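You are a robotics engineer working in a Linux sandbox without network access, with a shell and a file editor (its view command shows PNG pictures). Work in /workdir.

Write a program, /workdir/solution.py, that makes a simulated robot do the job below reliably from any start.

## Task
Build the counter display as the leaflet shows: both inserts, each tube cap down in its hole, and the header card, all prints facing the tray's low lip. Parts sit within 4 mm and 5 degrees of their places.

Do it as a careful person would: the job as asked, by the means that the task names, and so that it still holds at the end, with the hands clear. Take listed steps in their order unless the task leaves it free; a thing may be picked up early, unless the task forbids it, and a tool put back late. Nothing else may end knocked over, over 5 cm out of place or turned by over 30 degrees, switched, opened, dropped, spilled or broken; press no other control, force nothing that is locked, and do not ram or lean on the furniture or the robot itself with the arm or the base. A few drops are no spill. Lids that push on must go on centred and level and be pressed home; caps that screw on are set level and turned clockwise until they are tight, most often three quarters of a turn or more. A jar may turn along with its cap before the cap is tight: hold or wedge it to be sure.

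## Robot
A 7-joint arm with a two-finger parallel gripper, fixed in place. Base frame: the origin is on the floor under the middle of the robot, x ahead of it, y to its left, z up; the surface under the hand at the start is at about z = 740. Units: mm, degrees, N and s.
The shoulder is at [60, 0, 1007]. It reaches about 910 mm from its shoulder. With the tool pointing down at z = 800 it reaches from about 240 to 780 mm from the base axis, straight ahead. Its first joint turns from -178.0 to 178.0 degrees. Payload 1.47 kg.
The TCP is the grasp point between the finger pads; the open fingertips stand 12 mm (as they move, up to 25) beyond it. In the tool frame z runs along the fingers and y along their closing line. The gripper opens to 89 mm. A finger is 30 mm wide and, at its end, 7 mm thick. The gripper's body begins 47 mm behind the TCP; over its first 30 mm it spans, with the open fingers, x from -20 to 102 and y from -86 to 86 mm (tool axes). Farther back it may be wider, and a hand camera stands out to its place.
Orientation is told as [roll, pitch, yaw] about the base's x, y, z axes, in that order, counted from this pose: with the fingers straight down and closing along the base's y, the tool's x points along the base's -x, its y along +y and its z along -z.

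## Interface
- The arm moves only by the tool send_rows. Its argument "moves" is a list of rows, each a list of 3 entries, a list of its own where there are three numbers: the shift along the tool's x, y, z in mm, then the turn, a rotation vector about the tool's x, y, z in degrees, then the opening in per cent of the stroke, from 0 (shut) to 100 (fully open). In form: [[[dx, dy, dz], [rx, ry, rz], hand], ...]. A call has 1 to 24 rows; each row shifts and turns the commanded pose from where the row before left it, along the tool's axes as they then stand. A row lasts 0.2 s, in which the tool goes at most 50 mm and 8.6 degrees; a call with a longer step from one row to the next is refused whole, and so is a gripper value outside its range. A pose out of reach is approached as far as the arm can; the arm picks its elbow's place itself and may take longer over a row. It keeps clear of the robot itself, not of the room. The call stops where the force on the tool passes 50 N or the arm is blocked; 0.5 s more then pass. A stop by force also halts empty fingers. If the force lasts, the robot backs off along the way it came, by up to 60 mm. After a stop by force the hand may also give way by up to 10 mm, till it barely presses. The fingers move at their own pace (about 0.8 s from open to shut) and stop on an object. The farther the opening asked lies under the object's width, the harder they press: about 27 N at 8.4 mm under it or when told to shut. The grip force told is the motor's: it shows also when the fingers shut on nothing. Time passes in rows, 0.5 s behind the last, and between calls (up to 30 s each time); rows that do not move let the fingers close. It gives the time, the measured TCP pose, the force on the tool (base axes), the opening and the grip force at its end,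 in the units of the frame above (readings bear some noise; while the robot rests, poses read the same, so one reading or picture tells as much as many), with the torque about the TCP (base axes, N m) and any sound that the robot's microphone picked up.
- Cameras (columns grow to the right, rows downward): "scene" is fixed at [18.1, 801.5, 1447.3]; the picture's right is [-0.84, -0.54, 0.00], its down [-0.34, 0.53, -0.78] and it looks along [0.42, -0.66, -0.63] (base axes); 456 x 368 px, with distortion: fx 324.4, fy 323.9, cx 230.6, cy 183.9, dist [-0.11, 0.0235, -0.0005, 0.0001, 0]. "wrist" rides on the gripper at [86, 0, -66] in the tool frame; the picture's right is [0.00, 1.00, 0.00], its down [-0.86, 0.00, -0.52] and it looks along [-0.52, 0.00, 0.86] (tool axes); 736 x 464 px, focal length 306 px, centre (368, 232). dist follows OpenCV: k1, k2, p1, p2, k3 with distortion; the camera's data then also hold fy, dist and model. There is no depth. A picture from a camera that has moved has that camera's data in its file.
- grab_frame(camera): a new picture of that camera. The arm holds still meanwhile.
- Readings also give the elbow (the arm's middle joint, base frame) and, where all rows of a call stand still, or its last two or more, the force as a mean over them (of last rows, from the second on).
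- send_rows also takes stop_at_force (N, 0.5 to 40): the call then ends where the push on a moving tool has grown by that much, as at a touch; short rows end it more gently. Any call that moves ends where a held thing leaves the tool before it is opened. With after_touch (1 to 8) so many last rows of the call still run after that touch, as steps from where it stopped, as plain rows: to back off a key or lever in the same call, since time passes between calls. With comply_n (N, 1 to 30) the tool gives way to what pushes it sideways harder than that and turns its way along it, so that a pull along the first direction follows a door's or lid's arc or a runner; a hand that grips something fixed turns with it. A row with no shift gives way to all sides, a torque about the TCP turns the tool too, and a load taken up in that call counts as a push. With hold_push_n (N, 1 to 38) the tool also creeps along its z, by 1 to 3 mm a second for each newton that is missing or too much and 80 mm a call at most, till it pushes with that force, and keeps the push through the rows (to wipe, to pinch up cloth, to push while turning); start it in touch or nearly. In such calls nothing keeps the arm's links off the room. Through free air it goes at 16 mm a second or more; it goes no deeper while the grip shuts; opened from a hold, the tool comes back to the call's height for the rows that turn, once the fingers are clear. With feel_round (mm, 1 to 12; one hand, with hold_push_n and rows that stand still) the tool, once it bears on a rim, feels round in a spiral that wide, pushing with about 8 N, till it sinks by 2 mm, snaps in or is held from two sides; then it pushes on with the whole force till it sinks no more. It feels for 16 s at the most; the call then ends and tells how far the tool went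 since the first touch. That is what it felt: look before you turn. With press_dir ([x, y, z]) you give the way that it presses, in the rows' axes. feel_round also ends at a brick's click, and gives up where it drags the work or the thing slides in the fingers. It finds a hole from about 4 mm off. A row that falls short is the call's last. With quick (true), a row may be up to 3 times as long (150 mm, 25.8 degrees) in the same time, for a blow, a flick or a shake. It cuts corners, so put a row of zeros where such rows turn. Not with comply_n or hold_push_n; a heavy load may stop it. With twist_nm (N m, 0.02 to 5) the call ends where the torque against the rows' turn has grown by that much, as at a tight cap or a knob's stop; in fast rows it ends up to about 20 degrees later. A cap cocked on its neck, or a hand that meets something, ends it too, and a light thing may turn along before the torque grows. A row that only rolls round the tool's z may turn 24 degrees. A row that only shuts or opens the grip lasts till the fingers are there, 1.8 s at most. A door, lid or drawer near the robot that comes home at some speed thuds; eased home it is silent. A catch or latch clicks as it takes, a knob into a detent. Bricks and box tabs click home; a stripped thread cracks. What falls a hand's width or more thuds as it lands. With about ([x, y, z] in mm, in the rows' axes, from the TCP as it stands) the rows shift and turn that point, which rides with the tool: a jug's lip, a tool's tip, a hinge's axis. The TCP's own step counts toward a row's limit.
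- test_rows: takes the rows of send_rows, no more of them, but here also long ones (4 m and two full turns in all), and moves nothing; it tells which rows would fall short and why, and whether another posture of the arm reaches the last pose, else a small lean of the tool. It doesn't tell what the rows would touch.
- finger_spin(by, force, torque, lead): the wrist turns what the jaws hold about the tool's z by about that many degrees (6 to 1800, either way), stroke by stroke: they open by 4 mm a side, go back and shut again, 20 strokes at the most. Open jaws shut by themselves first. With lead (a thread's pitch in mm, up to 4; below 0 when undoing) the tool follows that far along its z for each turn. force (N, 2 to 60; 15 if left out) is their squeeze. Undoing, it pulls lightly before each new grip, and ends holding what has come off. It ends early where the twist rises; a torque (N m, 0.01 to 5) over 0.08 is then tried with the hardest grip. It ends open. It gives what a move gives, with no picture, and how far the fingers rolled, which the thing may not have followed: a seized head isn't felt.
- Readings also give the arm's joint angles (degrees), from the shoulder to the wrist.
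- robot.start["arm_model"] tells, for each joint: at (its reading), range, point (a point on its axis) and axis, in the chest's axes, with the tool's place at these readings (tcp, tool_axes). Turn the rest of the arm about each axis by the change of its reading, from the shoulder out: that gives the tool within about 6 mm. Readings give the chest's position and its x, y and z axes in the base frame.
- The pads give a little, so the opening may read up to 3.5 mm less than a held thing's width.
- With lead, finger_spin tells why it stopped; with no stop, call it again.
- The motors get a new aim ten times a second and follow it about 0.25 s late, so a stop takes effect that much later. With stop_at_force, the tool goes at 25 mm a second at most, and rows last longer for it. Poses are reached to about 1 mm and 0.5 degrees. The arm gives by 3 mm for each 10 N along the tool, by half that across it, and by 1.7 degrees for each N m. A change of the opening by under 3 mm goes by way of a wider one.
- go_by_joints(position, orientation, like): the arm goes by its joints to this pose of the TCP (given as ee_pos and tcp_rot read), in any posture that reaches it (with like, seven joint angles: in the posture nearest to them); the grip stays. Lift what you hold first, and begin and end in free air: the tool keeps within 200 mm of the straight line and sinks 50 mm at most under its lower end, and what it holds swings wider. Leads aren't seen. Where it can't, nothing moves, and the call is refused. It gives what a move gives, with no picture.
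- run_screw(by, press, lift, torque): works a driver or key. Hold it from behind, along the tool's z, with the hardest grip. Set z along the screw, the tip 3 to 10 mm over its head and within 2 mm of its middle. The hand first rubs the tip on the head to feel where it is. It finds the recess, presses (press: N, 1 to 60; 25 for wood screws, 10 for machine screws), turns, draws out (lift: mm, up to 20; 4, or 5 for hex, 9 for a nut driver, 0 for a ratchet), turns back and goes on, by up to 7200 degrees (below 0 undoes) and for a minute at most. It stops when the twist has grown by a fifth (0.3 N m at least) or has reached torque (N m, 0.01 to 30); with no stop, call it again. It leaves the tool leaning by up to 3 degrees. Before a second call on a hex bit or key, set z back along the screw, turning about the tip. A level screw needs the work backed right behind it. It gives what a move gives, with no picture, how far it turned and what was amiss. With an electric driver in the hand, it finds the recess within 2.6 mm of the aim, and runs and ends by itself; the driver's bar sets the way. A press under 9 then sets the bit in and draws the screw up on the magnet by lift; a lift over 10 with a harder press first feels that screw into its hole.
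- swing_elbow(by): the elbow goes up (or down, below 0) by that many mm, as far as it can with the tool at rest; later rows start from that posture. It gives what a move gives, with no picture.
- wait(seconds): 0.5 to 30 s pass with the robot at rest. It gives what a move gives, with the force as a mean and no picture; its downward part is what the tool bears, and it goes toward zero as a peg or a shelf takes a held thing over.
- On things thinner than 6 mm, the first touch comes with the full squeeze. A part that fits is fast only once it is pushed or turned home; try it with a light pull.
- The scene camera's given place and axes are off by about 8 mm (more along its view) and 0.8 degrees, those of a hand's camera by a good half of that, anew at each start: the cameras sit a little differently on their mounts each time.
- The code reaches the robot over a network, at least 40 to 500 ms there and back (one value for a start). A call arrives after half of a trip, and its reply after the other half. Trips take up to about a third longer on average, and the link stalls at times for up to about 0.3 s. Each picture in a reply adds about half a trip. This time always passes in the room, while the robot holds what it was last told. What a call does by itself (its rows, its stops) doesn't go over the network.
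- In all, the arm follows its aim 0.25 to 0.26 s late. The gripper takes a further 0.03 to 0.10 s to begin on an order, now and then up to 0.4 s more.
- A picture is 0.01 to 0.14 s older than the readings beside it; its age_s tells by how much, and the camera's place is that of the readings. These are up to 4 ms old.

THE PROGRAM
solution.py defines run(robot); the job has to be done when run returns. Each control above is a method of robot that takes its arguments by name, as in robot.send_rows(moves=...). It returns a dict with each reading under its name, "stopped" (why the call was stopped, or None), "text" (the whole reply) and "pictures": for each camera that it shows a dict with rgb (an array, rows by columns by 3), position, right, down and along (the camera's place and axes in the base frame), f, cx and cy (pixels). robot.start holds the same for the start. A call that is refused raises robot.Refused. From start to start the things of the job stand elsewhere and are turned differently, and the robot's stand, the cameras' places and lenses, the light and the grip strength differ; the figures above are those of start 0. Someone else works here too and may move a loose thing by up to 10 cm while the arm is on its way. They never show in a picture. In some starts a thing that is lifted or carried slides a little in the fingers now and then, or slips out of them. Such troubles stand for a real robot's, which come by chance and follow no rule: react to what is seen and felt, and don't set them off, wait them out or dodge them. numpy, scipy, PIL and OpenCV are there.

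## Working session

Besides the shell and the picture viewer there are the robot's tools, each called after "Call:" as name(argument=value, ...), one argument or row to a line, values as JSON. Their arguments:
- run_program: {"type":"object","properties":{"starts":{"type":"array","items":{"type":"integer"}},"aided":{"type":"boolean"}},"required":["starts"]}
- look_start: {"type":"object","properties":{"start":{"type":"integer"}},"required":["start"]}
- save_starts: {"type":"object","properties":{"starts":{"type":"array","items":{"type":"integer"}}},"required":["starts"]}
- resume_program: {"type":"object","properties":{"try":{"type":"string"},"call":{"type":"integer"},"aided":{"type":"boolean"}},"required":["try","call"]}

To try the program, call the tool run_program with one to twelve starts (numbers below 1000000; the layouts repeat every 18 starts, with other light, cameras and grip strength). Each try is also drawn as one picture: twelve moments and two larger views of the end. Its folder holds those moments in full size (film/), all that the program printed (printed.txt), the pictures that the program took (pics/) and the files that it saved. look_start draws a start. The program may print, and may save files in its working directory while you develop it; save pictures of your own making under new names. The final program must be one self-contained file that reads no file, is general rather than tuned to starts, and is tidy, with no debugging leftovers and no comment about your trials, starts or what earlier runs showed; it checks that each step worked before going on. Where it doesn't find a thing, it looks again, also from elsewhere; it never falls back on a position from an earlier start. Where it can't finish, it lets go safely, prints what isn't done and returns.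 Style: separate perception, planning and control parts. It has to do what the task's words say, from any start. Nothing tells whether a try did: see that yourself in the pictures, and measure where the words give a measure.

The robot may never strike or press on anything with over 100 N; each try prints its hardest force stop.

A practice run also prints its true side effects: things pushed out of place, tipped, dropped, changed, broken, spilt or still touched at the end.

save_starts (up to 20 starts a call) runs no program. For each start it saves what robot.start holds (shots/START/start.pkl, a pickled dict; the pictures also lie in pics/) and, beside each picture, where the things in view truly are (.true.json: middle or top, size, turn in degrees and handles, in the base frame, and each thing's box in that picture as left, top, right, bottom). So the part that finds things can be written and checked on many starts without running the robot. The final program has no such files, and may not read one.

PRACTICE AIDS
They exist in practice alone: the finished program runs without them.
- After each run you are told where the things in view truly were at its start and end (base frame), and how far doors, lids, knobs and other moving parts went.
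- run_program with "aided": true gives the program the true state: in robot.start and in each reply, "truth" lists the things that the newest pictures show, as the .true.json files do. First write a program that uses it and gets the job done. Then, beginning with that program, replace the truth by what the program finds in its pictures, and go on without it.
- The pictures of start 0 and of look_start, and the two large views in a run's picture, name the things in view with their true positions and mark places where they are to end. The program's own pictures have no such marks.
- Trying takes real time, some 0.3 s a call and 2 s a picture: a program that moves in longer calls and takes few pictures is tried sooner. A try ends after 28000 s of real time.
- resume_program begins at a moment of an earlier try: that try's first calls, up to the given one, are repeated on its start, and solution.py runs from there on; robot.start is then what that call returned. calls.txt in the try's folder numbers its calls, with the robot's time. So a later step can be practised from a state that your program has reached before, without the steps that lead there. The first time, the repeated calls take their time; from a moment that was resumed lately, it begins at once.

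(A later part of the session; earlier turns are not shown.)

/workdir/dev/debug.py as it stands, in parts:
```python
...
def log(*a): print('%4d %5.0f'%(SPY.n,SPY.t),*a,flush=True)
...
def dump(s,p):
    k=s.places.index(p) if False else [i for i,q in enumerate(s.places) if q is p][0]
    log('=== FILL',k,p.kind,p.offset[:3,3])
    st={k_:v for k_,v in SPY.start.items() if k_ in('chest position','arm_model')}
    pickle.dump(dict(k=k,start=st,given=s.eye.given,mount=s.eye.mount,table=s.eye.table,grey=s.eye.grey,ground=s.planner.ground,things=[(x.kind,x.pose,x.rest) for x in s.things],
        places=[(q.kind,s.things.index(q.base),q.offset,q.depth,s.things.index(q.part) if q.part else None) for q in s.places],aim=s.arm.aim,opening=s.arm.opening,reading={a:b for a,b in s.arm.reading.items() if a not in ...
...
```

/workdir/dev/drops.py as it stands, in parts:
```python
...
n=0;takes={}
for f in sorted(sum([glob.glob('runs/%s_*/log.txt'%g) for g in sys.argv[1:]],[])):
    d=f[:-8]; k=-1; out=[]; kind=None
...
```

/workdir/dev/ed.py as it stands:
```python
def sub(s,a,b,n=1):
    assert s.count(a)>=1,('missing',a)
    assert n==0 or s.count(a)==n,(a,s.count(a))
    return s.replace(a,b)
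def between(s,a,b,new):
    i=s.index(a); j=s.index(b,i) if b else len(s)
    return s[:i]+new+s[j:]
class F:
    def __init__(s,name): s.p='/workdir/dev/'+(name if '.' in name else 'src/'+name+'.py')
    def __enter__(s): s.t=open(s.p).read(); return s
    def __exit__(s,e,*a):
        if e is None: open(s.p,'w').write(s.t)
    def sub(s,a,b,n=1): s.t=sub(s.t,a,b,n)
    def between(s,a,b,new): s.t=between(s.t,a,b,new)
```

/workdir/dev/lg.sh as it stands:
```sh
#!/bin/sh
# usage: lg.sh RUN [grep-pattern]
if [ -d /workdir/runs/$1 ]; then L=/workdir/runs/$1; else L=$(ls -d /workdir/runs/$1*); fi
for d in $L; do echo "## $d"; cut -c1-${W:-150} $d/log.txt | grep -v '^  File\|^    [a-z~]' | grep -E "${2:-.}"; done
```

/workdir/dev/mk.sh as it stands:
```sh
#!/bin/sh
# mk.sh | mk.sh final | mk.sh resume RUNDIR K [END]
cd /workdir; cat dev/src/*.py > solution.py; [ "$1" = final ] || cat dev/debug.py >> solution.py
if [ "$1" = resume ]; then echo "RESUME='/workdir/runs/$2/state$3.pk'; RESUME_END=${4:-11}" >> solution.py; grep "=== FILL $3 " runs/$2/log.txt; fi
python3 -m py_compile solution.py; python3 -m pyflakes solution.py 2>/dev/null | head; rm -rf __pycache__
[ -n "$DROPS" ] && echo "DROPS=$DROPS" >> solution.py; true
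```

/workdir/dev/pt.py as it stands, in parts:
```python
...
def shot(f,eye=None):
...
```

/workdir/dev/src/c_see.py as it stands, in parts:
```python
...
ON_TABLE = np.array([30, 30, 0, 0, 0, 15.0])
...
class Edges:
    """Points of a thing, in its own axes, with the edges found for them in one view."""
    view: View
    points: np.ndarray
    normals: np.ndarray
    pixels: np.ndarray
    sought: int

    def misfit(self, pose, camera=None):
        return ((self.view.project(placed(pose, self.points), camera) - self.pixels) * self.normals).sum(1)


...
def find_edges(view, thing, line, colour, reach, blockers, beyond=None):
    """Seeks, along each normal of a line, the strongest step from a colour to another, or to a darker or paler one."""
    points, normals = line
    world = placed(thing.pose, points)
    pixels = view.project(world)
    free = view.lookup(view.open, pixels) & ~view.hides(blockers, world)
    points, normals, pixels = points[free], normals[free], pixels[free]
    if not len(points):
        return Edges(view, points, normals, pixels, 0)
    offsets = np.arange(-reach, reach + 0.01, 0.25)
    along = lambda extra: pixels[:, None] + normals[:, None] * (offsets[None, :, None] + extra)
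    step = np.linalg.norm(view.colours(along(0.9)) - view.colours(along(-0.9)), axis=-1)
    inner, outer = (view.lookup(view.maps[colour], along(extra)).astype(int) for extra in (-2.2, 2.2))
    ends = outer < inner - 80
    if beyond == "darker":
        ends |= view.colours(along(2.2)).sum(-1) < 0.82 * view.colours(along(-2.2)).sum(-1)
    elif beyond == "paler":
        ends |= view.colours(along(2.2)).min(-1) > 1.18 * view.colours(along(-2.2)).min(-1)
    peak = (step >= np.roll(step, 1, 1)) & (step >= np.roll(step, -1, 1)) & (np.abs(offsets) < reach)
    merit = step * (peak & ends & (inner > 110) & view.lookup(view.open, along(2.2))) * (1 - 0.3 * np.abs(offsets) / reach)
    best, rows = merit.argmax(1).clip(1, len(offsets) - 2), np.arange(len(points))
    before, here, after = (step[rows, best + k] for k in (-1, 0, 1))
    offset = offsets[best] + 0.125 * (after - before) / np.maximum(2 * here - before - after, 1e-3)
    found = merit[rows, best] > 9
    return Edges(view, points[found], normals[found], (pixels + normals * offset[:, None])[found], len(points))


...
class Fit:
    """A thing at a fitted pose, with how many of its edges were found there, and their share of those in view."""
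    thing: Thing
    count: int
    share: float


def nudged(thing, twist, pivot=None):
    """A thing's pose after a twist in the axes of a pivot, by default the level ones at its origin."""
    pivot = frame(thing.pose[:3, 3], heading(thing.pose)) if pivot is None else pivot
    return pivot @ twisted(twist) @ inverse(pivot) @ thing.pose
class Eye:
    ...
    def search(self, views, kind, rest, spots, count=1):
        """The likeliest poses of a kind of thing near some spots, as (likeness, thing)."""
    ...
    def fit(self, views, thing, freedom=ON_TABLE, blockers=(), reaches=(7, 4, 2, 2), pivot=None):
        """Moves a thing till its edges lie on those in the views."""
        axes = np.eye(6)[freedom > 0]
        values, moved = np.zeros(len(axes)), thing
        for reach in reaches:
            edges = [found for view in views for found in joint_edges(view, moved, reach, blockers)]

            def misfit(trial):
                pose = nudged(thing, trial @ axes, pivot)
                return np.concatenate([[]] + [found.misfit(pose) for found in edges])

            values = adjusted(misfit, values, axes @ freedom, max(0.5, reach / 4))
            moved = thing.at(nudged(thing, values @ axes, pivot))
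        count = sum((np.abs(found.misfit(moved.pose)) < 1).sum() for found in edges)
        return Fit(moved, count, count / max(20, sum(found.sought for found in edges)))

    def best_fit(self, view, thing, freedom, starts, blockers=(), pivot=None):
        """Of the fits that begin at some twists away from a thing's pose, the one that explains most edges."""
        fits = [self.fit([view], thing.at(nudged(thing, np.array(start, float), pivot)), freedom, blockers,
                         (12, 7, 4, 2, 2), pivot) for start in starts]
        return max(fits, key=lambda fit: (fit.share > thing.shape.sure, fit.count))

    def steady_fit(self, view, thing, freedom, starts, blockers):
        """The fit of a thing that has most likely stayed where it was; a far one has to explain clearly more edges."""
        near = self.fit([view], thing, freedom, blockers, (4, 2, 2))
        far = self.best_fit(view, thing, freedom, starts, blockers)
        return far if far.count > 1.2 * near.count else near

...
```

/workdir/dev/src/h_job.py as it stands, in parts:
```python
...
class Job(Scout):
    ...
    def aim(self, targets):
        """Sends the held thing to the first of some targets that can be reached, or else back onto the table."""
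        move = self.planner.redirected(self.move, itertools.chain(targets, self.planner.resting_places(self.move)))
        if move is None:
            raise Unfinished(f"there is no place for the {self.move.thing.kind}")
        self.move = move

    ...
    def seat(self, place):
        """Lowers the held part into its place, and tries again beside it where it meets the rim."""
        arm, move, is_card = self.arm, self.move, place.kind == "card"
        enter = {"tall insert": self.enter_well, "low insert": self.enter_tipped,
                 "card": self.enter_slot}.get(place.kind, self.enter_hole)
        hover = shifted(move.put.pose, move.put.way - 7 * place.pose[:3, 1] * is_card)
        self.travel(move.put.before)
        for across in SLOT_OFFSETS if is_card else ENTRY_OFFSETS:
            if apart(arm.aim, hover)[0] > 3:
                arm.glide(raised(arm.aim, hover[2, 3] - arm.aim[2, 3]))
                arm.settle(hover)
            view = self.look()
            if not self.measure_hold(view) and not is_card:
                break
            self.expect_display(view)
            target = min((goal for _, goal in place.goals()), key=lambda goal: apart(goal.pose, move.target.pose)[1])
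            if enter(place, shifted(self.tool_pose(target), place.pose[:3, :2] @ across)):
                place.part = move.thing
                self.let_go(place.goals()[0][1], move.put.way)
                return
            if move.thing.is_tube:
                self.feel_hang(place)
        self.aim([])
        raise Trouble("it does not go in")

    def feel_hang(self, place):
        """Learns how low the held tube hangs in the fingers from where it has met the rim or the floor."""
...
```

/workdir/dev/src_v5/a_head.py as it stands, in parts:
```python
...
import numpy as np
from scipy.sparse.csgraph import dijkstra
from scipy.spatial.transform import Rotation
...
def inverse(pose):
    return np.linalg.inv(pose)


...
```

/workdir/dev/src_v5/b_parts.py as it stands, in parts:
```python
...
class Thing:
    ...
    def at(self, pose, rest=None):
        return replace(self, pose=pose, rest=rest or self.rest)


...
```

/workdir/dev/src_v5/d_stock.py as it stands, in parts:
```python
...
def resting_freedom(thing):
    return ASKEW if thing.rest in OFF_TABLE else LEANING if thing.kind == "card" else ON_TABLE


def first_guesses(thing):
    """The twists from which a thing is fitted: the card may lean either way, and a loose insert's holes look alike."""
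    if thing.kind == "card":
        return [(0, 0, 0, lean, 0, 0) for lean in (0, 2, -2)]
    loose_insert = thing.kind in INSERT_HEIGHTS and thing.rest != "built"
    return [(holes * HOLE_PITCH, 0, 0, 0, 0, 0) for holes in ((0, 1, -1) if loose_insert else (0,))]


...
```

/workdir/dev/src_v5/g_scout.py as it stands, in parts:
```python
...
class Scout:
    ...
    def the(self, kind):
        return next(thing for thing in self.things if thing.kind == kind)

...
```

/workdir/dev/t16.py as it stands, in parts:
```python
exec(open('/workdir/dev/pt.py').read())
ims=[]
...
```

View /tmp/a.png

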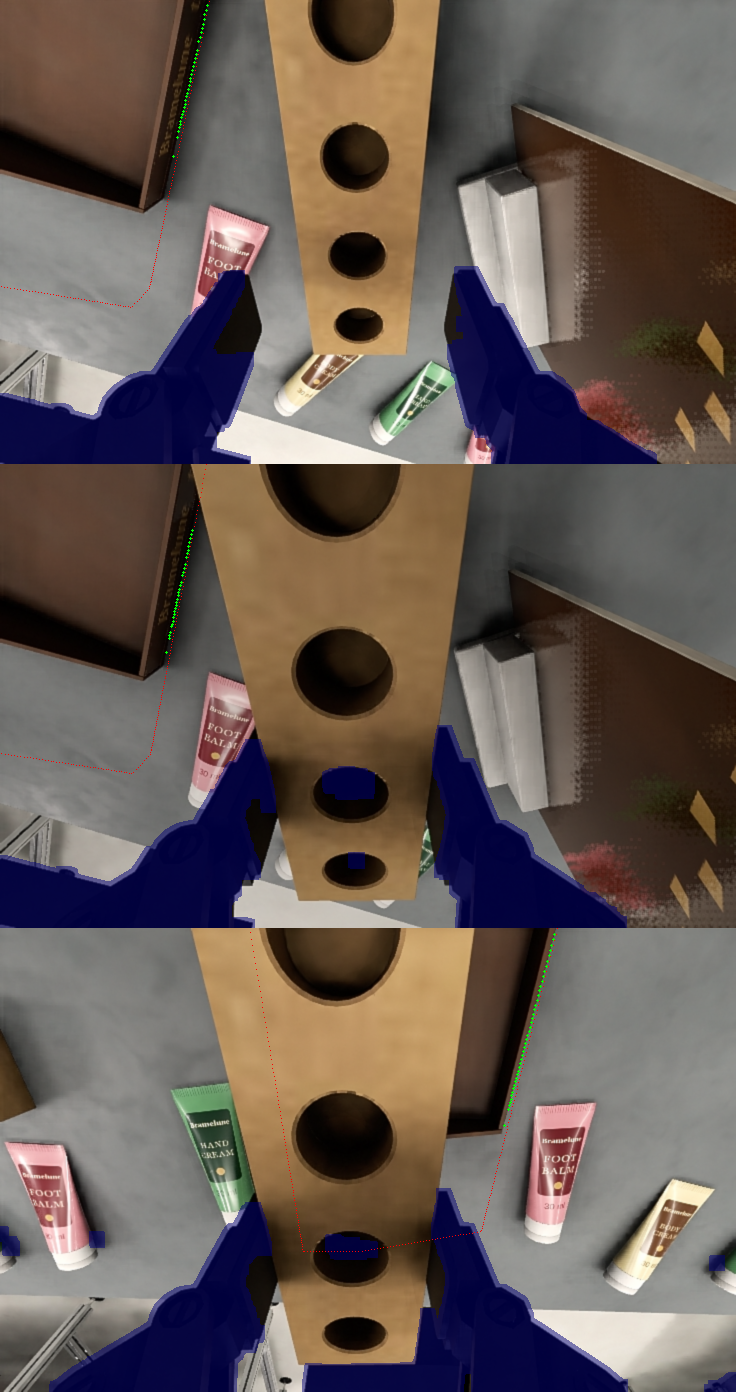

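```bash
cd /workdir && cp -r dev/src dev/src_v6 && python3 - <<'E'
exec(open('/workdir/dev/ed.py').read())
with F('c_see') as f:
    f.sub('''    """Points of a thing, in its own axes, with the edges found for them in one view."""''','''    """Points of a thing, in its own axes, with the edges found for them in one view; sought holds the normals of all in view."""''')
    f.sub("    sought: int\n","    sought: np.ndarray\n")
    f.sub("return Edges(view, points, normals, pixels, 0)","return Edges(view, points, normals, pixels, normals)")
    f.sub("(pixels + normals * offset[:, None])[found], len(points))","(pixels + normals * offset[:, None])[found], normals)")
    f.sub('''    """A thing at a fitted pose, with how many of its edges were found there, and their share of those in view."""
    thing: Thing
    count: int
    share: float
''','''    """A thing at a fitted pose, with how many of its edges were found there, and their share of those in view.

    least is that share for the direction in which it is smallest: a thing that has slid along its length keeps its long edges.
    """
    thing: Thing
    count: int
    share: float
    least: float
''')
    f.sub('''        count = sum((np.abs(found.misfit(moved.pose)) < 1).sum() for found in edges)
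        return Fit(moved, count, count / max(20, sum(found.sought for found in edges)))
''','''        none = np.zeros((0, 2))
        met = np.vstack([none, *[found.normals[np.abs(found.misfit(moved.pose)) < 1] for found in edges]])
        sought = np.vstack([none, *[found.sought for found in edges]])
        least = eigvalsh(*[normals.T @ normals + 2 * np.eye(2) for normals in (met, sought)])[0]
        return Fit(moved, len(met), len(met) / max(20, len(sought)), least)
''')
with F('a_head') as f:
    f.sub("from scipy.sparse","from scipy.linalg import eigvalsh\nfrom scipy.sparse")
E
cat > dev/t17.py <<'E'
exec(open('/workdir/dev/pt.py').read())
import re
from multiprocessing import Pool
def one(r):
    out=[]
    for l in open(r+'/log.txt'):
        m=re.search(r'display p(\d+) (\w+)',l)
        m2=re.search(r'refit p(\d+) (.*?) (True|False) \S+ moved .*? err \[(.*?)\]',l)
        if m:
            v=shot(f'{r}/p{m[1]}.pkl'); tray=v.get('tray'); built=[t for t in v.things if t.rest=='built']
            whole=replace(tray,riders=tuple(p.at(inverse(tray.pose)@p.pose) for p in built))
            fit=v.eye.steady_fit(v,whole,ON_TABLE,[np.zeros(6)],[t for t in v.things if t is not tray and t not in built])
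            T=[t for t in v.truth if t['kind']=='tray']
            e=np.linalg.norm((fit.thing.middle-T[0]['centre'])[:2]) if T else -1
            out.append(('display',r[-11:],m[1],m[2],len(built),fit.count,fit.share,fit.least,e))
        elif m2:
            v=shot(f'{r}/p{m2[1]}.pkl'); c=[t for t in v.things if t.kind==m2[2] and t.rest not in('built','held')]
            if not c: continue
            th=min(c,key=lambda t:np.linalg.norm(t.middle-v.d['tool'][:3,3]))
            fit=v.eye.best_fit(v,th,resting_freedom(th),first_guesses(th),[t for t in v.things if t is not th])
            T=[np.linalg.norm((fit.thing.middle-t['centre'])[:2]) for t in v.truth if t['kind']==th.kind]
            out.append((th.kind.split()[-1]+' '+th.rest,r[-11:],m2[1],m2[3],0,fit.count,fit.share,fit.least,min(T) if T else -1))
    return out
R=sorted(glob.glob('/workdir/runs/03[45]_start*'))
with Pool(2) as p: res=sum(p.map(one,R),[])
pickle.dump(res,open('/tmp/least.pk','wb'))
for k in sorted({x[0] for x in res}):
    g=[x for x in res if x[0]==k and x[3]=='True' and 0<=x[8]<6]
    print(k,len(g),'least pct',np.percentile([x[7] for x in g],[0,1,5,25,50]))
    for x in sorted(g,key=lambda x:x[7])[:6]: print('    ',x[1:6],np.round(x[6:],2))
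    b=[x for x in res if x[0]==k and x not in g]
    print('  bad',len(b))
    for x in sorted(b,key=lambda x:-x[7])[:8]: print('    ',x[1:6],np.round(x[6:],2))
E
time OMP_NUM_THREADS=1 python3 dev/t17.py
```

```text
card upright 24 least pct [0.6  0.6  0.61 0.76 0.91]
     ('034_start58', '066', 'True', 0, 62) [0.7  0.6  0.44]
     ('035_start72', '059', 'True', 0, 67) [0.76 0.61 0.3 ]
     ('034_start54', '059', 'True', 0, 70) [0.8  0.61 0.91]
     ('034_start57', '193', 'True', 0, 59) [0.67 0.62 0.21]
     ('035_start66', '060', 'True', 0, 74) [0.84 0.62 0.34]
     ('035_start75', '063', 'True', 0, 78) [0.89 0.7  0.15]
  bad 0
display 526 least pct [0.26 0.38 0.48 0.7  0.81]
     ('034_start64', '016', 'True', 0, 95) [0.85 0.26 1.02]
     ('035_start76', '017', 'True', 1, 73) [0.43 0.29 0.33]
     ('034_start55', '021', 'True', 1, 87) [0.48 0.33 0.76]
     ('035_start68', '013', 'True', 0, 103) [0.62 0.35 0.34]
     ('034_start55', '022', 'True', 2, 320) [0.52 0.36 1.26]
     ('034_start62', '021', 'True', 2, 348) [0.58 0.38 0.4 ]
  bad 67
     ('035_start67', '060', 'True', 0, 54) [ 0.59  0.6  78.18]
     ('035_start67', '061', 'True', 0, 53) [ 0.58  0.59 78.18]
     ('035_start67', '062', 'True', 0, 53) [ 0.58  0.59 79.18]
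     ('035_start67', '063', 'True', 0, 53) [ 0.58  0.59 79.18]
     ('035_start67', '016', 'True', 0, 50) [ 0.57  0.58 79.98]
     ('035_start67', '043', 'True', 0, 53) [ 0.56  0.58 79.12]
     ('035_start67', '017', 'True', 0, 49) [ 0.56  0.57 80.98]
     ('035_start67', '018', 'True', 0, 49) [ 0.56  0.57 80.98]
insert upright 71 least pct [0.48 0.57 0.68 0.74 0.8 ]
     ('035_start67', '011', 'True', 0, 276) [0.57 0.48 0.89]
     ('034_start63', '021', 'True', 0, 441) [0.83 0.6  0.55]
     ('034_start64', '011', 'True', 0, 314) [0.65 0.64 0.31]
     ('034_start57', '014', 'True', 0, 450) [0.84 0.67 0.58]
     ('034_start62', '011', 'True', 0, 385) [0.81 0.69 0.54]
     ('035_start75', '014', 'True', 0, 398) [0.86 0.69 0.19]
  bad 5
     ('035_start69', '011', 'False', 0, 50) [ 0.1   0.08 40.95]
     ('034_start58', '011', 'False', 0, 9) [ 0.02  0.02 55.65]
     ('035_start71', '011', 'False', 0, 16) [  0.03   0.02 132.14]
     ('034_start56', '018', 'False', 0, 12) [ 0.02  0.01 94.89]
     ('034_start59', '015', 'False', 0, 0) [ 0.    0.01 80.35]
tube lying 250 least pct [0.16 0.41 0.45 0.76 0.8 ]
     ('034_start60', '029', 'True', 0, 156) [0.64 0.16 0.92]
     ('034_start57', '139', 'True', 0, 83) [0.6  0.29 1.23]
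     ('034_start57', '144', 'True', 0, 163) [0.72 0.41 0.33]
     ('034_start65', '078', 'True', 0, 169) [0.71 0.41 0.33]
     ('034_start64', '040', 'True', 0, 167) [0.71 0.42 0.42]
     ('034_start59', '035', 'True', 0, 179) [0.74 0.43 0.81]
  bad 0
tube upright 196 least pct [0.31 0.33 0.47 0.63 0.7 ]
     ('034_start62', '056', 'True', 0, 64) [0.71 0.31 2.97]
     ('034_start62', '067', 'True', 0, 67) [0.74 0.33 3.19]
     ('034_start55', '066', 'True', 0, 66) [0.74 0.33 2.81]
     ('035_start72', '031', 'True', 0, 71) [0.76 0.34 2.65]
     ('034_start55', '040', 'True', 0, 61) [0.69 0.37 0.73]
     ('035_start76', '022', 'True', 0, 48) [0.61 0.42 2.46]
  bad 0
real	1m4.766s
user	2m4.800s
sys	0m3.063s
```

```bash
cd /workdir && cp dev/src_v6/*.py dev/src/ && python3 - <<'E'
exec(open('/workdir/dev/ed.py').read())
with F('h_job') as f:
    f.sub('''                self.feel_hang(place)
        self.aim([])
''','''                self.feel_hang(place)
        else:
            self.missed.add(self.the("tray"))
        self.aim([])
''')
    f.sub('''        """Lowers the held part into its place, and tries again beside it where it meets the rim."""
''','''        """Lowers the held part into its place, and tries again beside it where it meets the rim.

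        If it never goes in, the tray may have been moved in a way that the held part hides, and has to be sought.
        """
''')
E
dev/mk.sh; cat dev/drops.py; python3 dev/drops.py 035; for s in 74 77; do W=150 dev/lg.sh 035_start$s 'TROUBLE|found|MISSED|SHORT|STRAIGHT|DRAG|take .*askew|False'; done
```

```text
import re,glob,numpy as np,pickle
exec(open('/workdir/dev/pt.py').read())
n=0;takes={}
for f in sorted(sum([glob.glob('runs/%s_*/log.txt'%g) for g in sys.argv[1:]],[])):
    d=f[:-8]; k=-1; out=[]; kind=None
    try: tray=[t for t in pickle.load(open(d+'/state0.pk','rb'))['things'] if t[0]=='tray'][0][1]
    except Exception: continue
    n+=1; L=open(f).read().split('\n')
    for i,l in enumerate(L):
        m=re.search(r'=== FILL (\d+)',l)
        if m: k=int(m.group(1))
        m=re.search(r'take (\w+ ?\w*) (\w+) \[(.*?)\] -> (\w+) .*\] (\w+) cost',l)
        if m: kind=m.groups(); t0=int(l.split()[1])
        if kind is None: continue
        if 'took w' in l: t0=int(l.split()[1]); key=kind[0].split()[-1]+kind[3][0]; takes[key]=takes.get(key,0)+1
        m=re.search(r'left the tool.*?\[(.*?)\]',l)
        if m:
            p=np.array(eval(m.group(1))); q=placed(inverse(tray),p[None])[0]; o=np.array(kind[2].split(),float)
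            out.append('%d:%s%s t%d d%d%s'%(k,kind[0].split()[-1][:4],kind[3][0],int(l.split()[1])-t0,np.linalg.norm((p-o)[:2]),' OVER' if abs(q[0])<130 and abs(q[1])<95 else ''))
    print(d[5:],' | '.join(out))
print(n,takes)
035_start66 
035_start67 
035_start68 
035_start69 
035_start70 
035_start71 
035_start72 
035_start73 
035_start74 0:inseb t4 d113 OVER | 2:tubeu t2 d15 | 8:tubeb t4 d197 OVER | 9:tubeb t4 d121
035_start75 
035_start76 
035_start77 2:tubel t3 d11 | 5:tubeb t1 d2 | 6:tubeb t2 d204 OVER | 8:tubeu t1 d1
12 {'insertb': 33, 'tubeu': 91, 'tubeb': 92, 'tubel': 17, 'cardb': 11, 'insertu': 5, 'tubea': 1}
## /workdir/runs/035_start74
  79   127   TROUBLE the arm was stopped
  99   158   found True upright [706.8 -67.7 767.5] err [-0.2  0.3  0.5  0.1] tilt 0
 174   258   TROUBLE the arm was stopped
 194   292   found True lying [436.1 -50.8 748.5] err [0.1 0.2 0.5 0.1] tilt 98
 570   834   TROUBLE the arm was stopped
 602   887   found True upright [579.5 -69.1 790.5] err [ 0.5 -0.1  0.5  0.3] tilt 0
 665   974   TROUBLE the arm was stopped
 701  1031   found True upright [ 503.8 -231.8  790.5] err [-0.2  0.2  0.5 -0.2] tilt 0
 738  1081 STRAIGHTEN cream tube err [-0.4  0.5  0.5 -0. ] tilt 0
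 748  1092 STRAIGHTEN cream tube err [-0.   0.8  0.5 -0. ] tilt 0
## /workdir/runs/035_start77
 119   178   TROUBLE the arm was stopped
 138   210   found True askew [424.5 -94.1 751.7] err [-0.5 -0.1  0.7  0. ] tilt 92
 138   210 take cream tube askew [424.5 -94.1 751.7] -> askew [661.9 -69.3 755.9] anyhow cost 0/19/50
 173   280   found True lying [662.8 -70.1 748.4] err [-0.2 -0.1  0.4 -0.1] tilt 98
 355   559   TROUBLE the arm was stopped
 375   593   found True lying [524.9 331.3 748.4] err [-0.1  0.3  0.4 -0. ] tilt 98
 452   720   TROUBLE the arm was stopped
 475   760   found True upright [ 634.2 -133.   790.4] err [0.2 0.  0.4 0.2] tilt 0
 599   933   TROUBLE the arm was stopped
 619   968   found True lying [ 371.9 -166.8  748.4] err [-0.1  0.2  0.4  0.1] tilt 98
 754  1170   refit p093 tall insert False 0.51 moved [0. 0. 0.] err [-0.5  0.3  0.4  0.5] tilt 0
```

Call:
run_program(
  starts=[67,78,79,80,81,82,83,84,85,86,87,88],
  aided=true,
)

```text
start 67: the program ran to its end; ended at 1396 s after 772 calls; force stops 0; side effects: none; picture: runs/036_start67/film.png
truly, at the start (base frame, mm): display tray middle [624.0, 129.0, 759.0], turned 3.0 degrees; tall display insert middle [742.0, 459.0, 767.0], turned -89.0 degrees; low display insert middle [635.0, 450.0, 756.0], turned -94.0 degrees; header card middle [697.0, -146.0, 848.0], turned -129.0 degrees; body cream travel tube middle [514.0, 525.0, 748.0], turned -88.0 degrees; body cream travel tube middle [517.0, -86.0, 748.0], turned -102.0 degrees; foot balm travel tube middle [526.0, 372.0, 748.0], turned -91.0 degrees; foot balm travel tube middle [510.0, -282.0, 748.0], turned -66.0 degrees; foot balm travel tube middle [573.0, 17.0, 748.0], turned -83.0 degrees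; hand cream travel tube middle [511.0, 450.0, 748.0], turned -83.0 degrees; hand cream travel tube middle [519.0, -180.0, 748.0], turned -96.0 degrees; hand cream travel tube middle [573.0, 242.0, 748.0], turned -80.0 degrees; slotted block middle [699.0, -147.0, 757.0], turned -129.0 degrees
truly, at the end (base frame, mm): display tray middle [624.0, 130.0, 759.0], turned 3.0 degrees; tall display insert middle [623.0, 156.0, 771.0], turned -177.0 degrees; low display insert middle [627.0, 100.0, 760.0], turned 3.0 degrees; header card middle [620.0, 189.0, 844.0], turned 3.0 degrees; body cream travel tube middle [599.0, 155.0, 830.0], turned 3.0 degrees; body cream travel tube middle [552.0, 152.0, 830.0], turned 3.0 degrees; foot balm travel tube middle [693.0, 160.0, 830.0], turned 3.0 degrees; foot balm travel tube middle [556.0, 96.0, 808.0], turned 3.0 degrees; foot balm travel tube middle [646.0, 158.0, 830.0], turned 3.0 degrees; hand cream travel tube middle [697.0, 104.0, 808.0], turned 3.0 degrees; hand cream travel tube middle [650.0, 101.0, 808.0], turned 3.0 degrees; hand cream travel tube middle [603.0, 100.0, 808.0], turned 3.0 degrees; display leaflet middle [916.0, 317.0, 873.0], turned -90.0 degrees
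[] troubles 4 finds 4 misfits 0
calls 772 pics 94 sim 1396 real 738 cpu 81  END card [1.0, 0.0, 0.0] rest [2.5, 0.0, 0.0]

start 78: the program ran to its end; ended at 937 s after 614 calls; force stops 0; side effects: none; picture: runs/036_start78/film.png
truly, at the start (base frame, mm): display tray middle [559.0, 149.0, 759.0], turned -112.0 degrees; tall display insert middle [601.0, 387.0, 767.0], turned 115.0 degrees; low display insert middle [464.0, 401.0, 756.0], turned -105.0 degrees; header card middle [464.0, -135.0, 848.0], turned -90.0 degrees; body cream travel tube middle [432.0, 573.0, 748.0], turned -88.0 degrees; body cream travel tube middle [346.0, -87.0, 748.0], turned -99.0 degrees; foot balm travel tube middle [318.0, 378.0, 748.0], turned -97.0 degrees; foot balm travel tube middle [348.0, -266.0, 748.0], turned -90.0 degrees; foot balm travel tube middle [326.0, 96.0, 748.0], turned -121.0 degrees; hand cream travel tube middle [322.0, 469.0, 748.0], turned -77.0 degrees; hand cream travel tube middle [359.0, -182.0, 748.0], turned -92.0 degrees; hand cream travel tube middle [317.0, 218.0, 748.0], turned -105.0 degrees; slotted block middle [467.0, -135.0, 757.0], turned -90.0 degrees
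truly, at the end (base frame, mm): display tray middle [560.0, 149.0, 759.0], turned -112.0 degrees; tall display insert middle [584.0, 139.0, 771.0], turned 68.0 degrees; low display insert middle [532.0, 161.0, 760.0], turned -112.0 degrees; header card middle [612.0, 128.0, 844.0], turned -112.0 degrees; body cream travel tube middle [611.0, 204.0, 830.0], turned -112.0 degrees; body cream travel tube middle [593.0, 161.0, 830.0], turned -112.0 degrees; foot balm travel tube middle [574.0, 117.0, 830.0], turned -112.0 degrees; foot balm travel tube middle [558.0, 226.0, 808.0], turned -112.0 degrees; foot balm travel tube middle [557.0, 74.0, 830.0], turned -113.0 degrees; hand cream travel tube middle [541.0, 183.0, 808.0], turned -113.0 degrees; hand cream travel tube middle [523.0, 140.0, 808.0], turned -112.0 degrees; hand cream travel tube middle [506.0, 96.0, 808.0], turned -112.0 degrees; display leaflet middle [805.0, 280.0, 873.0], turned -89.0 degrees; slotted block middle [467.0, -135.0, 757.0], turned -91.0 degrees
[] troubles 0 finds 0 misfits 0
calls 614 pics 67 sim 937 real 584 cpu 79  END card [2.6, 0.0, 2.0] rest [1.5, 1.0, 0.0]

start 79: the program ran to its end; ended at 252 s after 132 calls; force stops 0; side effects: none; picture: runs/036_start79/film.png
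truly, at the start (base frame, mm): display tray middle [526.0, 82.0, 759.0], turned 164.0 degrees; tall display insert middle [601.0, 305.0, 767.0], turned -88.0 degrees; low display insert middle [554.0, 538.0, 756.0], turned 98.0 degrees; header card middle [716.0, -153.0, 848.0], turned -91.0 degrees; body cream travel tube middle [405.0, 515.0, 748.0], turned -86.0 degrees; body cream travel tube middle [434.0, -144.0, 748.0], turned -82.0 degrees; foot balm travel tube middle [424.0, 338.0, 748.0], turned -84.0 degrees; foot balm travel tube middle [431.0, -293.0, 748.0], turned -89.0 degrees; foot balm travel tube middle [404.0, -64.0, 748.0], turned -96.0 degrees; hand cream travel tube middle [412.0, 424.0, 748.0], turned -87.0 degrees; hand cream travel tube middle [414.0, -231.0, 748.0], turned -92.0 degrees; hand cream travel tube middle [444.0, 235.0, 748.0], turned -90.0 degrees
truly, at the end (base frame, mm): display tray middle [528.0, 82.0, 759.0], turned 164.0 degrees; tall display insert middle [521.0, 57.0, 771.0], turned 164.0 degrees; low display insert middle [536.0, 110.0, 774.0], turned 164.0 degrees; header card middle [716.0, -153.0, 848.0], turned -91.0 degrees; body cream travel tube middle [405.0, 515.0, 748.0], turned -86.0 degrees; body cream travel tube middle [434.0, -144.0, 748.0], turned -82.0 degrees; foot balm travel tube middle [424.0, 338.0, 748.0], turned -84.0 degrees; foot balm travel tube middle [431.0, -293.0, 748.0], turned -89.0 degrees; foot balm travel tube middle [404.0, -64.0, 748.0], turned -96.0 degrees; hand cream travel tube middle [412.0, 424.0, 748.0], turned -87.0 degrees; hand cream travel tube middle [414.0, -231.0, 748.0], turned -92.0 degrees; hand cream travel tube middle [444.0, 235.0, 748.0], turned -90.0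 degrees
['Stopped: there is no low insert that can be found and taken. Not done: low insert, pink tube, pink tube, cream tube, cream tube, green tube, green tube, green tube, pink tube, card.'] troubles 0 finds 1 misfits 0
calls 132 pics 23 sim 252 real 225 cpu 36  END card [271.3, 105.0, 2.0] rest [261.3, 114.0, 98.0]

start 80: the program ran to its end; ended at 989 s after 645 calls; force stops 0; side effects: none; picture: runs/036_start80/film.png
truly, at the start (base frame, mm): display tray middle [660.0, 84.0, 759.0], turned 88.0 degrees; tall display insert middle [740.0, 408.0, 767.0], turned 88.0 degrees; low display insert middle [650.0, 321.0, 756.0], turned 99.0 degrees; header card middle [717.0, -153.0, 848.0], turned -83.0 degrees; body cream travel tube middle [571.0, 477.0, 748.0], turned -106.0 degrees; body cream travel tube middle [554.0, -135.0, 748.0], turned -97.0 degrees; foot balm travel tube middle [506.0, 339.0, 748.0], turned -94.0 degrees; foot balm travel tube middle [504.0, -318.0, 748.0], turned -116.0 degrees; foot balm travel tube middle [516.0, 63.0, 748.0], turned -91.0 degrees; hand cream travel tube middle [509.0, 400.0, 748.0], turned -92.0 degrees; hand cream travel tube middle [592.0, -217.0, 748.0], turned -60.0 degrees; hand cream travel tube middle [508.0, 213.0, 748.0], turned -118.0 degrees
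truly, at the end (base frame, mm): display tray middle [659.0, 84.0, 759.0], turned 88.0 degrees; tall display insert middle [633.0, 85.0, 771.0], turned 88.0 degrees; low display insert middle [691.0, 83.0, 760.0], turned 88.0 degrees; header card middle [598.0, 87.0, 844.0], turned 88.0 degrees; body cream travel tube middle [632.0, 62.0, 830.0], turned 88.0 degrees; body cream travel tube middle [631.0, 14.0, 830.0], turned 88.0 degrees; foot balm travel tube middle [635.0, 154.0, 830.0], turned 88.0 degrees; foot balm travel tube middle [687.0, 14.0, 808.0], turned 88.0 degrees; foot balm travel tube middle [633.0, 109.0, 830.0], turned 88.0 degrees; hand cream travel tube middle [695.0, 154.0, 808.0], turned 88.0 degrees; hand cream travel tube middle [690.0, 61.0, 808.0], turned 88.0 degrees; hand cream travel tube middle [692.0, 107.0, 808.0], turned 88.0 degrees; slotted block middle [720.0, -153.0, 757.0], turned -83.0 degrees
[] troubles 0 finds 0 misfits 0
calls 645 pics 70 sim 989 real 627 cpu 83  END card [2.5, 0.0, 2.0] rest [2.4, 0.0, 0.0]

start 81: the program ran to its end; ended at 931 s after 660 calls; force stops 0; side effects: none; picture: runs/036_start81/film.png
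truly, at the start (base frame, mm): display tray middle [516.0, 209.0, 759.0], turned 21.0 degrees; tall display insert middle [664.0, 458.0, 767.0], turned -99.0 degrees; low display insert middle [563.0, 567.0, 756.0], turned -83.0 degrees; header card middle [617.0, -57.0, 848.0], turned -101.0 degrees; body cream travel tube middle [400.0, 599.0, 748.0], turned -97.0 degrees; body cream travel tube middle [424.0, -33.0, 748.0], turned -78.0 degrees; foot balm travel tube middle [400.0, 425.0, 748.0], turned -91.0 degrees; foot balm travel tube middle [461.0, -209.0, 748.0], turned -100.0 degrees; foot balm travel tube middle [447.0, 65.0, 748.0], turned -85.0 degrees; hand cream travel tube middle [448.0, 523.0, 748.0], turned -98.0 degrees; hand cream travel tube middle [472.0, -130.0, 748.0], turned -89.0 degrees; hand cream travel tube middle [430.0, 348.0, 748.0], turned -92.0 degrees; slotted block middle [620.0, -58.0, 757.0], turned -101.0 degrees
truly, at the end (base frame, mm): display tray middle [436.0, 217.0, 759.0], turned 21.0 degrees; tall display insert middle [427.0, 242.0, 771.0], turned 21.0 degrees; low display insert middle [446.0, 188.0, 760.0], turned -159.0 degrees; header card middle [416.0, 270.0, 844.0], turned 21.0 degrees; body cream travel tube middle [405.0, 233.0, 830.0], turned 20.0 degrees; body cream travel tube middle [361.0, 217.0, 830.0], turned 21.0 degrees; foot balm travel tube middle [493.0, 267.0, 830.0], turned 20.0 degrees; foot balm travel tube middle [380.0, 164.0, 808.0], turned 21.0 degrees; foot balm travel tube middle [449.0, 250.0, 830.0], turned 21.0 degrees; hand cream travel tube middle [512.0, 213.0, 808.0], turned 20.0 degrees; hand cream travel tube middle [468.0, 196.0, 808.0], turned 20.0 degrees; hand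 cream travel tube middle [424.0, 180.0, 808.0], turned 21.0 degrees
[] troubles 1 finds 1 misfits 0
calls 660 pics 79 sim 931 real 574 cpu 62  END card [2.1, 0.0, 2.0] rest [1.9, 1.0, 0.0]

start 82: the program ran to its end; ended at 966 s after 695 calls; force stops 0; side effects: none; picture: runs/036_start82/film.png
truly, at the start (base frame, mm): display tray middle [614.0, 148.0, 759.0], turned 176.0 degrees; tall display insert middle [745.0, 378.0, 767.0], turned 93.0 degrees; low display insert middle [635.0, 501.0, 756.0], turned -92.0 degrees; header card middle [730.0, -160.0, 848.0], turned -103.0 degrees; body cream travel tube middle [491.0, 563.0, 748.0], turned -91.0 degrees; body cream travel tube middle [479.0, -91.0, 748.0], turned -100.0 degrees; foot balm travel tube middle [494.0, 372.0, 748.0], turned -96.0 degrees; foot balm travel tube middle [613.0, -287.0, 748.0], turned -59.0 degrees; foot balm travel tube middle [628.0, 1.0, 748.0], turned -89.0 degrees; hand cream travel tube middle [503.0, 478.0, 748.0], turned -103.0 degrees; hand cream travel tube middle [565.0, -201.0, 748.0], turned -91.0 degrees; hand cream travel tube middle [533.0, 304.0, 748.0], turned -97.0 degrees
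truly, at the end (base frame, mm): display tray middle [613.0, 146.0, 759.0], turned 176.0 degrees; tall display insert middle [612.0, 121.0, 771.0], turned 176.0 degrees; low display insert middle [616.0, 176.0, 760.0], turned -4.0 degrees; header card middle [607.0, 86.0, 844.0], turned 176.0 degrees; body cream travel tube middle [682.0, 115.0, 830.0], turned 176.0 degrees; body cream travel tube middle [636.0, 119.0, 830.0], turned 176.0 degrees; foot balm travel tube middle [588.0, 122.0, 830.0], turned 176.0 degrees; foot balm travel tube middle [686.0, 170.0, 808.0], turned 175.0 degrees; foot balm travel tube middle [542.0, 126.0, 830.0], turned 176.0 degrees; hand cream travel tube middle [592.0, 178.0, 808.0], turned 176.0 degrees; hand cream travel tube middle [640.0, 174.0, 808.0], turned 175.0 degrees; hand cream travel tube middle [547.0, 181.0, 808.0], turned 176.0 degrees; display leaflet middle [957.0, 205.0, 873.0], turned -80.0 degrees; slotted block middle [741.0, -162.0, 757.0], turned -103.0 degrees
[] troubles 2 finds 2 misfits 0
calls 695 pics 83 sim 966 real 597 cpu 64  END card [2.4, 0.0, 1.0] rest [2.4, 1.0, 0.0]

start 83: the program ran to its end; ended at 1004 s after 635 calls; force stops 0; side effects: none; picture: runs/036_start83/film.png
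truly, at the start (base frame, mm): display tray middle [699.0, 79.0, 759.0], turned 91.0 degrees; tall display insert middle [679.0, 330.0, 767.0], turned -84.0 degrees; low display insert middle [588.0, 328.0, 756.0], turned -94.0 degrees; header card middle [631.0, -195.0, 848.0], turned -97.0 degrees; body cream travel tube middle [562.0, 483.0, 748.0], turned -96.0 degrees; body cream travel tube middle [512.0, -186.0, 748.0], turned -87.0 degrees; foot balm travel tube middle [471.0, 281.0, 748.0], turned -81.0 degrees; foot balm travel tube middle [553.0, -349.0, 748.0], turned -64.0 degrees; foot balm travel tube middle [510.0, -112.0, 748.0], turned -78.0 degrees; hand cream travel tube middle [474.0, 385.0, 748.0], turned -111.0 degrees; hand cream travel tube middle [482.0, -260.0, 748.0], turned -105.0 degrees; hand cream travel tube middle [544.0, 108.0, 748.0], turned -83.0 degrees
truly, at the end (base frame, mm): display tray middle [698.0, 79.0, 759.0], turned 90.0 degrees; tall display insert middle [672.0, 79.0, 771.0], turned -90.0 degrees; low display insert middle [727.0, 79.0, 760.0], turned -90.0 degrees; header card middle [640.0, 77.0, 844.0], turned 90.0 degrees; body cream travel tube middle [673.0, 56.0, 830.0], turned 90.0 degrees; body cream travel tube middle [672.0, 9.0, 830.0], turned 90.0 degrees; foot balm travel tube middle [672.0, 149.0, 830.0], turned 90.0 degrees; foot balm travel tube middle [728.0, 9.0, 808.0], turned 90.0 degrees; foot balm travel tube middle [672.0, 103.0, 830.0], turned 90.0 degrees; hand cream travel tube middle [726.0, 150.0, 808.0], turned 90.0 degrees; hand cream travel tube middle [727.0, 104.0, 808.0], turned 91.0 degrees; hand cream travel tube middle [728.0, 56.0, 808.0], turned 90.0 degrees; display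 leaflet middle [915.0, 251.0, 873.0], turned -85.0 degrees
[] troubles 0 finds 0 misfits 0
calls 635 pics 69 sim 1004 real 608 cpu 84  END card [2.1, 0.0, 0.0] rest [3.2, 1.0, 0.0]

start 84: the program ran to its end; ended at 908 s after 547 calls; force stops 0; side effects: none; picture: runs/036_start84/film.png
truly, at the start (base frame, mm): display tray middle [603.0, 43.0, 759.0], turned -163.0 degrees; tall display insert middle [668.0, 349.0, 767.0], turned -90.0 degrees; low display insert middle [573.0, 337.0, 756.0], turned -86.0 degrees; header card middle [733.0, -268.0, 848.0], turned -77.0 degrees; body cream travel tube middle [429.0, 410.0, 748.0], turned -95.0 degrees; body cream travel tube middle [476.0, -183.0, 748.0], turned -73.0 degrees; foot balm travel tube middle [429.0, 291.0, 748.0], turned -88.0 degrees; foot balm travel tube middle [566.0, -398.0, 748.0], turned -102.0 degrees; foot balm travel tube middle [444.0, -82.0, 748.0], turned -89.0 degrees; hand cream travel tube middle [459.0, 350.0, 748.0], turned -92.0 degrees; hand cream travel tube middle [576.0, -313.0, 748.0], turned -112.0 degrees; hand cream travel tube middle [519.0, 183.0, 748.0], turned -91.0 degrees; slotted block middle [736.0, -267.0, 757.0], turned -77.0 degrees
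truly, at the end (base frame, mm): display tray middle [604.0, 42.0, 759.0], turned -164.0 degrees; tall display insert middle [610.0, 17.0, 771.0], turned -164.0 degrees; low display insert middle [595.0, 72.0, 760.0], turned -164.0 degrees; header card middle [621.0, -17.0, 844.0], turned -164.0 degrees; body cream travel tube middle [678.0, 36.0, 830.0], turned -164.0 degrees; body cream travel tube middle [633.0, 24.0, 830.0], turned -164.0 degrees; foot balm travel tube middle [589.0, 10.0, 830.0], turned -164.0 degrees; foot balm travel tube middle [663.0, 92.0, 808.0], turned -164.0 degrees; foot balm travel tube middle [543.0, -3.0, 830.0], turned -164.0 degrees; hand cream travel tube middle [572.0, 65.0, 808.0], turned -164.0 degrees; hand cream travel tube middle [618.0, 79.0, 808.0], turned -164.0 degrees; hand cream travel tube middle [527.0, 52.0, 808.0], turned -164.0 degrees; display leaflet middle [849.0, 133.0, 873.0], turned -88.0 degrees; slotted block middle [743.0, -265.0, 757.0], turned -77.0 degrees
[] troubles 0 finds 0 misfits 0
calls 547 pics 64 sim 908 real 523 cpu 47  END card [2.7, 0.0, 2.0] rest [1.4, 0.0, 0.0]

start 85: the program ran to its end; ended at 951 s after 646 calls; force stops 0; side effects: none; picture: runs/036_start85/film.png
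truly, at the start (base frame, mm): display tray middle [624.0, 129.0, 759.0], turned 3.0 degrees; tall display insert middle [742.0, 459.0, 767.0], turned -89.0 degrees; low display insert middle [635.0, 450.0, 756.0], turned -94.0 degrees; header card middle [697.0, -146.0, 848.0], turned -129.0 degrees; body cream travel tube middle [514.0, 525.0, 748.0], turned -88.0 degrees; body cream travel tube middle [517.0, -86.0, 748.0], turned -102.0 degrees; foot balm travel tube middle [526.0, 372.0, 748.0], turned -91.0 degrees; foot balm travel tube middle [510.0, -282.0, 748.0], turned -66.0 degrees; foot balm travel tube middle [573.0, 17.0, 748.0], turned -83.0 degrees; hand cream travel tube middle [511.0, 450.0, 748.0], turned -83.0 degrees; hand cream travel tube middle [519.0, -180.0, 748.0], turned -96.0 degrees; hand cream travel tube middle [573.0, 242.0, 748.0], turned -80.0 degrees
truly, at the end (base frame, mm): display tray middle [626.0, 129.0, 759.0], turned 3.0 degrees; tall display insert middle [623.0, 155.0, 771.0], turned -177.0 degrees; low display insert middle [629.0, 100.0, 760.0], turned 3.0 degrees; header card middle [622.0, 188.0, 844.0], turned 3.0 degrees; body cream travel tube middle [600.0, 154.0, 830.0], turned 3.0 degrees; body cream travel tube middle [553.0, 151.0, 830.0], turned 3.0 degrees; foot balm travel tube middle [692.0, 159.0, 830.0], turned 3.0 degrees; foot balm travel tube middle [559.0, 97.0, 808.0], turned 3.0 degrees; foot balm travel tube middle [647.0, 156.0, 830.0], turned 3.0 degrees; hand cream travel tube middle [700.0, 105.0, 808.0], turned 3.0 degrees; hand cream travel tube middle [653.0, 101.0, 808.0], turned 3.0 degrees; hand cream travel tube middle [606.0, 99.0, 808.0], turned 3.0 degrees; display leaflet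 middle [916.0, 317.0, 873.0], turned -90.0 degrees
[] troubles 0 finds 0 misfits 0
calls 646 pics 71 sim 951 real 585 cpu 68  END card [1.0, 0.0, 0.0] rest [4.0, 0.0, 0.0]

start 86: the program ran to its end; ended at 937 s after 590 calls; force stops 0; side effects: none; picture: runs/036_start86/film.png
truly, at the start (base frame, mm): display tray middle [599.0, 227.0, 759.0], turned 177.0 degrees; tall display insert middle [662.0, 442.0, 767.0], turned -102.0 degrees; low display insert middle [544.0, 454.0, 756.0], turned -94.0 degrees; header card middle [633.0, -45.0, 848.0], turned -91.0 degrees; body cream travel tube middle [491.0, 629.0, 748.0], turned -103.0 degrees; body cream travel tube middle [439.0, -46.0, 748.0], turned -91.0 degrees; foot balm travel tube middle [432.0, 424.0, 748.0], turned -93.0 degrees; foot balm travel tube middle [499.0, -254.0, 748.0], turned -111.0 degrees; foot balm travel tube middle [479.0, 83.0, 748.0], turned -50.0 degrees; hand cream travel tube middle [387.0, 504.0, 748.0], turned -106.0 degrees; hand cream travel tube middle [466.0, -148.0, 748.0], turned -120.0 degrees; hand cream travel tube middle [395.0, 225.0, 748.0], turned -97.0 degrees
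truly, at the end (base frame, mm): display tray middle [599.0, 226.0, 759.0], turned 177.0 degrees; tall display insert middle [599.0, 200.0, 771.0], turned -3.0 degrees; low display insert middle [601.0, 256.0, 760.0], turned 177.0 degrees; header card middle [595.0, 164.0, 844.0], turned 177.0 degrees; body cream travel tube middle [670.0, 197.0, 830.0], turned 177.0 degrees; body cream travel tube middle [623.0, 199.0, 830.0], turned 177.0 degrees; foot balm travel tube middle [575.0, 201.0, 830.0], turned 177.0 degrees; foot balm travel tube middle [673.0, 253.0, 808.0], turned 177.0 degrees; foot balm travel tube middle [528.0, 203.0, 830.0], turned 177.0 degrees; hand cream travel tube middle [578.0, 257.0, 808.0], turned 177.0 degrees; hand cream travel tube middle [624.0, 255.0, 808.0], turned 177.0 degrees; hand cream travel tube middle [532.0, 260.0, 808.0], turned 177.0 degrees; display leaflet middle [860.0, 319.0, 873.0], turned -100.0 degrees; slotted block middle [636.0, -45.0, 757.0], turned -91.0 degrees
[] troubles 0 finds 0 misfits 0
calls 590 pics 66 sim 937 real 571 cpu 63  END card [3.5, 0.0, 2.0] rest [2.0, 0.0, 0.0]

start 87: the program ran to its end; ended at 794 s after 528 calls; force stops 0; side effects: none; picture: runs/036_start87/film.png
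truly, at the start (base frame, mm): display tray middle [560.0, 5.0, 759.0], turned -5.0 degrees; tall display insert middle [742.0, 263.0, 767.0], turned 81.0 degrees; low display insert middle [605.0, 349.0, 756.0], turned -83.0 degrees; header card middle [737.0, -214.0, 848.0], turned -91.0 degrees; body cream travel tube middle [456.0, 365.0, 748.0], turned -84.0 degrees; body cream travel tube middle [468.0, -233.0, 748.0], turned -102.0 degrees; foot balm travel tube middle [441.0, 229.0, 748.0], turned -98.0 degrees; foot balm travel tube middle [585.0, -397.0, 748.0], turned -100.0 degrees; foot balm travel tube middle [585.0, -107.0, 748.0], turned -87.0 degrees; hand cream travel tube middle [446.0, 296.0, 748.0], turned -97.0 degrees; hand cream travel tube middle [446.0, -334.0, 748.0], turned -134.0 degrees; hand cream travel tube middle [585.0, 170.0, 748.0], turned -61.0 degrees
truly, at the end (base frame, mm): display tray middle [562.0, 6.0, 759.0], turned -5.0 degrees; tall display insert middle [565.0, 31.0, 771.0], turned 175.0 degrees; low display insert middle [560.0, -26.0, 760.0], turned 175.0 degrees; header card middle [566.0, 67.0, 844.0], turned -5.0 degrees; body cream travel tube middle [542.0, 35.0, 830.0], turned -5.0 degrees; body cream travel tube middle [496.0, 38.0, 830.0], turned -5.0 degrees; foot balm travel tube middle [635.0, 26.0, 830.0], turned -5.0 degrees; foot balm travel tube middle [490.0, -21.0, 808.0], turned -5.0 degrees; foot balm travel tube middle [588.0, 29.0, 830.0], turned -5.0 degrees; hand cream travel tube middle [631.0, -33.0, 808.0], turned -5.0 degrees; hand cream travel tube middle [583.0, -28.0, 808.0], turned -5.0 degrees; hand cream travel tube middle [537.0, -25.0, 808.0], turned -5.0 degrees
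[] troubles 0 finds 0 misfits 0
calls 528 pics 64 sim 794 real 492 cpu 47  END card [2.8, 0.0, 2.0] rest [2.3, 0.0, 0.0]

start 88: the program ran to its end; ended at 871 s after 571 calls; force stops 0; side effects: none; picture: runs/036_start88/film.png
truly, at the start (base frame, mm): display tray middle [678.0, -25.0, 759.0], turned 3.0 degrees; tall display insert middle [671.0, 323.0, 767.0], turned -98.0 degrees; low display insert middle [573.0, 309.0, 756.0], turned -82.0 degrees; header card middle [684.0, -211.0, 848.0], turned -73.0 degrees; body cream travel tube middle [440.0, 426.0, 748.0], turned -66.0 degrees; body cream travel tube middle [432.0, -179.0, 748.0], turned -83.0 degrees; foot balm travel tube middle [431.0, 282.0, 748.0], turned -86.0 degrees; foot balm travel tube middle [547.0, -367.0, 748.0], turned -60.0 degrees; foot balm travel tube middle [473.0, -45.0, 748.0], turned -46.0 degrees; hand cream travel tube middle [459.0, 350.0, 748.0], turned -92.0 degrees; hand cream travel tube middle [562.0, -163.0, 748.0], turned -117.0 degrees; hand cream travel tube middle [563.0, 91.0, 748.0], turned -74.0 degrees
truly, at the end (base frame, mm): display tray middle [679.0, -23.0, 759.0], turned 3.0 degrees; tall display insert middle [678.0, 3.0, 771.0], turned -177.0 degrees; low display insert middle [680.0, -53.0, 760.0], turned -177.0 degrees; header card middle [675.0, 37.0, 844.0], turned 3.0 degrees; body cream travel tube middle [655.0, 1.0, 830.0], turned 3.0 degrees; body cream travel tube middle [608.0, -1.0, 830.0], turned 3.0 degrees; foot balm travel tube middle [749.0, 7.0, 830.0], turned 3.0 degrees; foot balm travel tube middle [610.0, -57.0, 808.0], turned 3.0 degrees; foot balm travel tube middle [702.0, 4.0, 830.0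], turned 3.0 degrees; hand cream travel tube middle [752.0, -49.0, 808.0], turned 3.0 degrees; hand cream travel tube middle [657.0, -54.0, 808.0], turned 3.0 degrees; hand cream travel tube middle [703.0, -52.0, 808.0], turned 3.0 degrees; display leaflet middle [901.0, 223.0, 873.0], turned -88.0 degrees; slotted block middle [687.0, -211.0, 757.0], turned -73.0 degrees
[] troubles 0 finds 0 misfits 0
calls 571 pics 65 sim 870 real 534 cpu 63  END card [1.7, 0.0, 1.0] rest [1.8, 0.0, 0.0]
```

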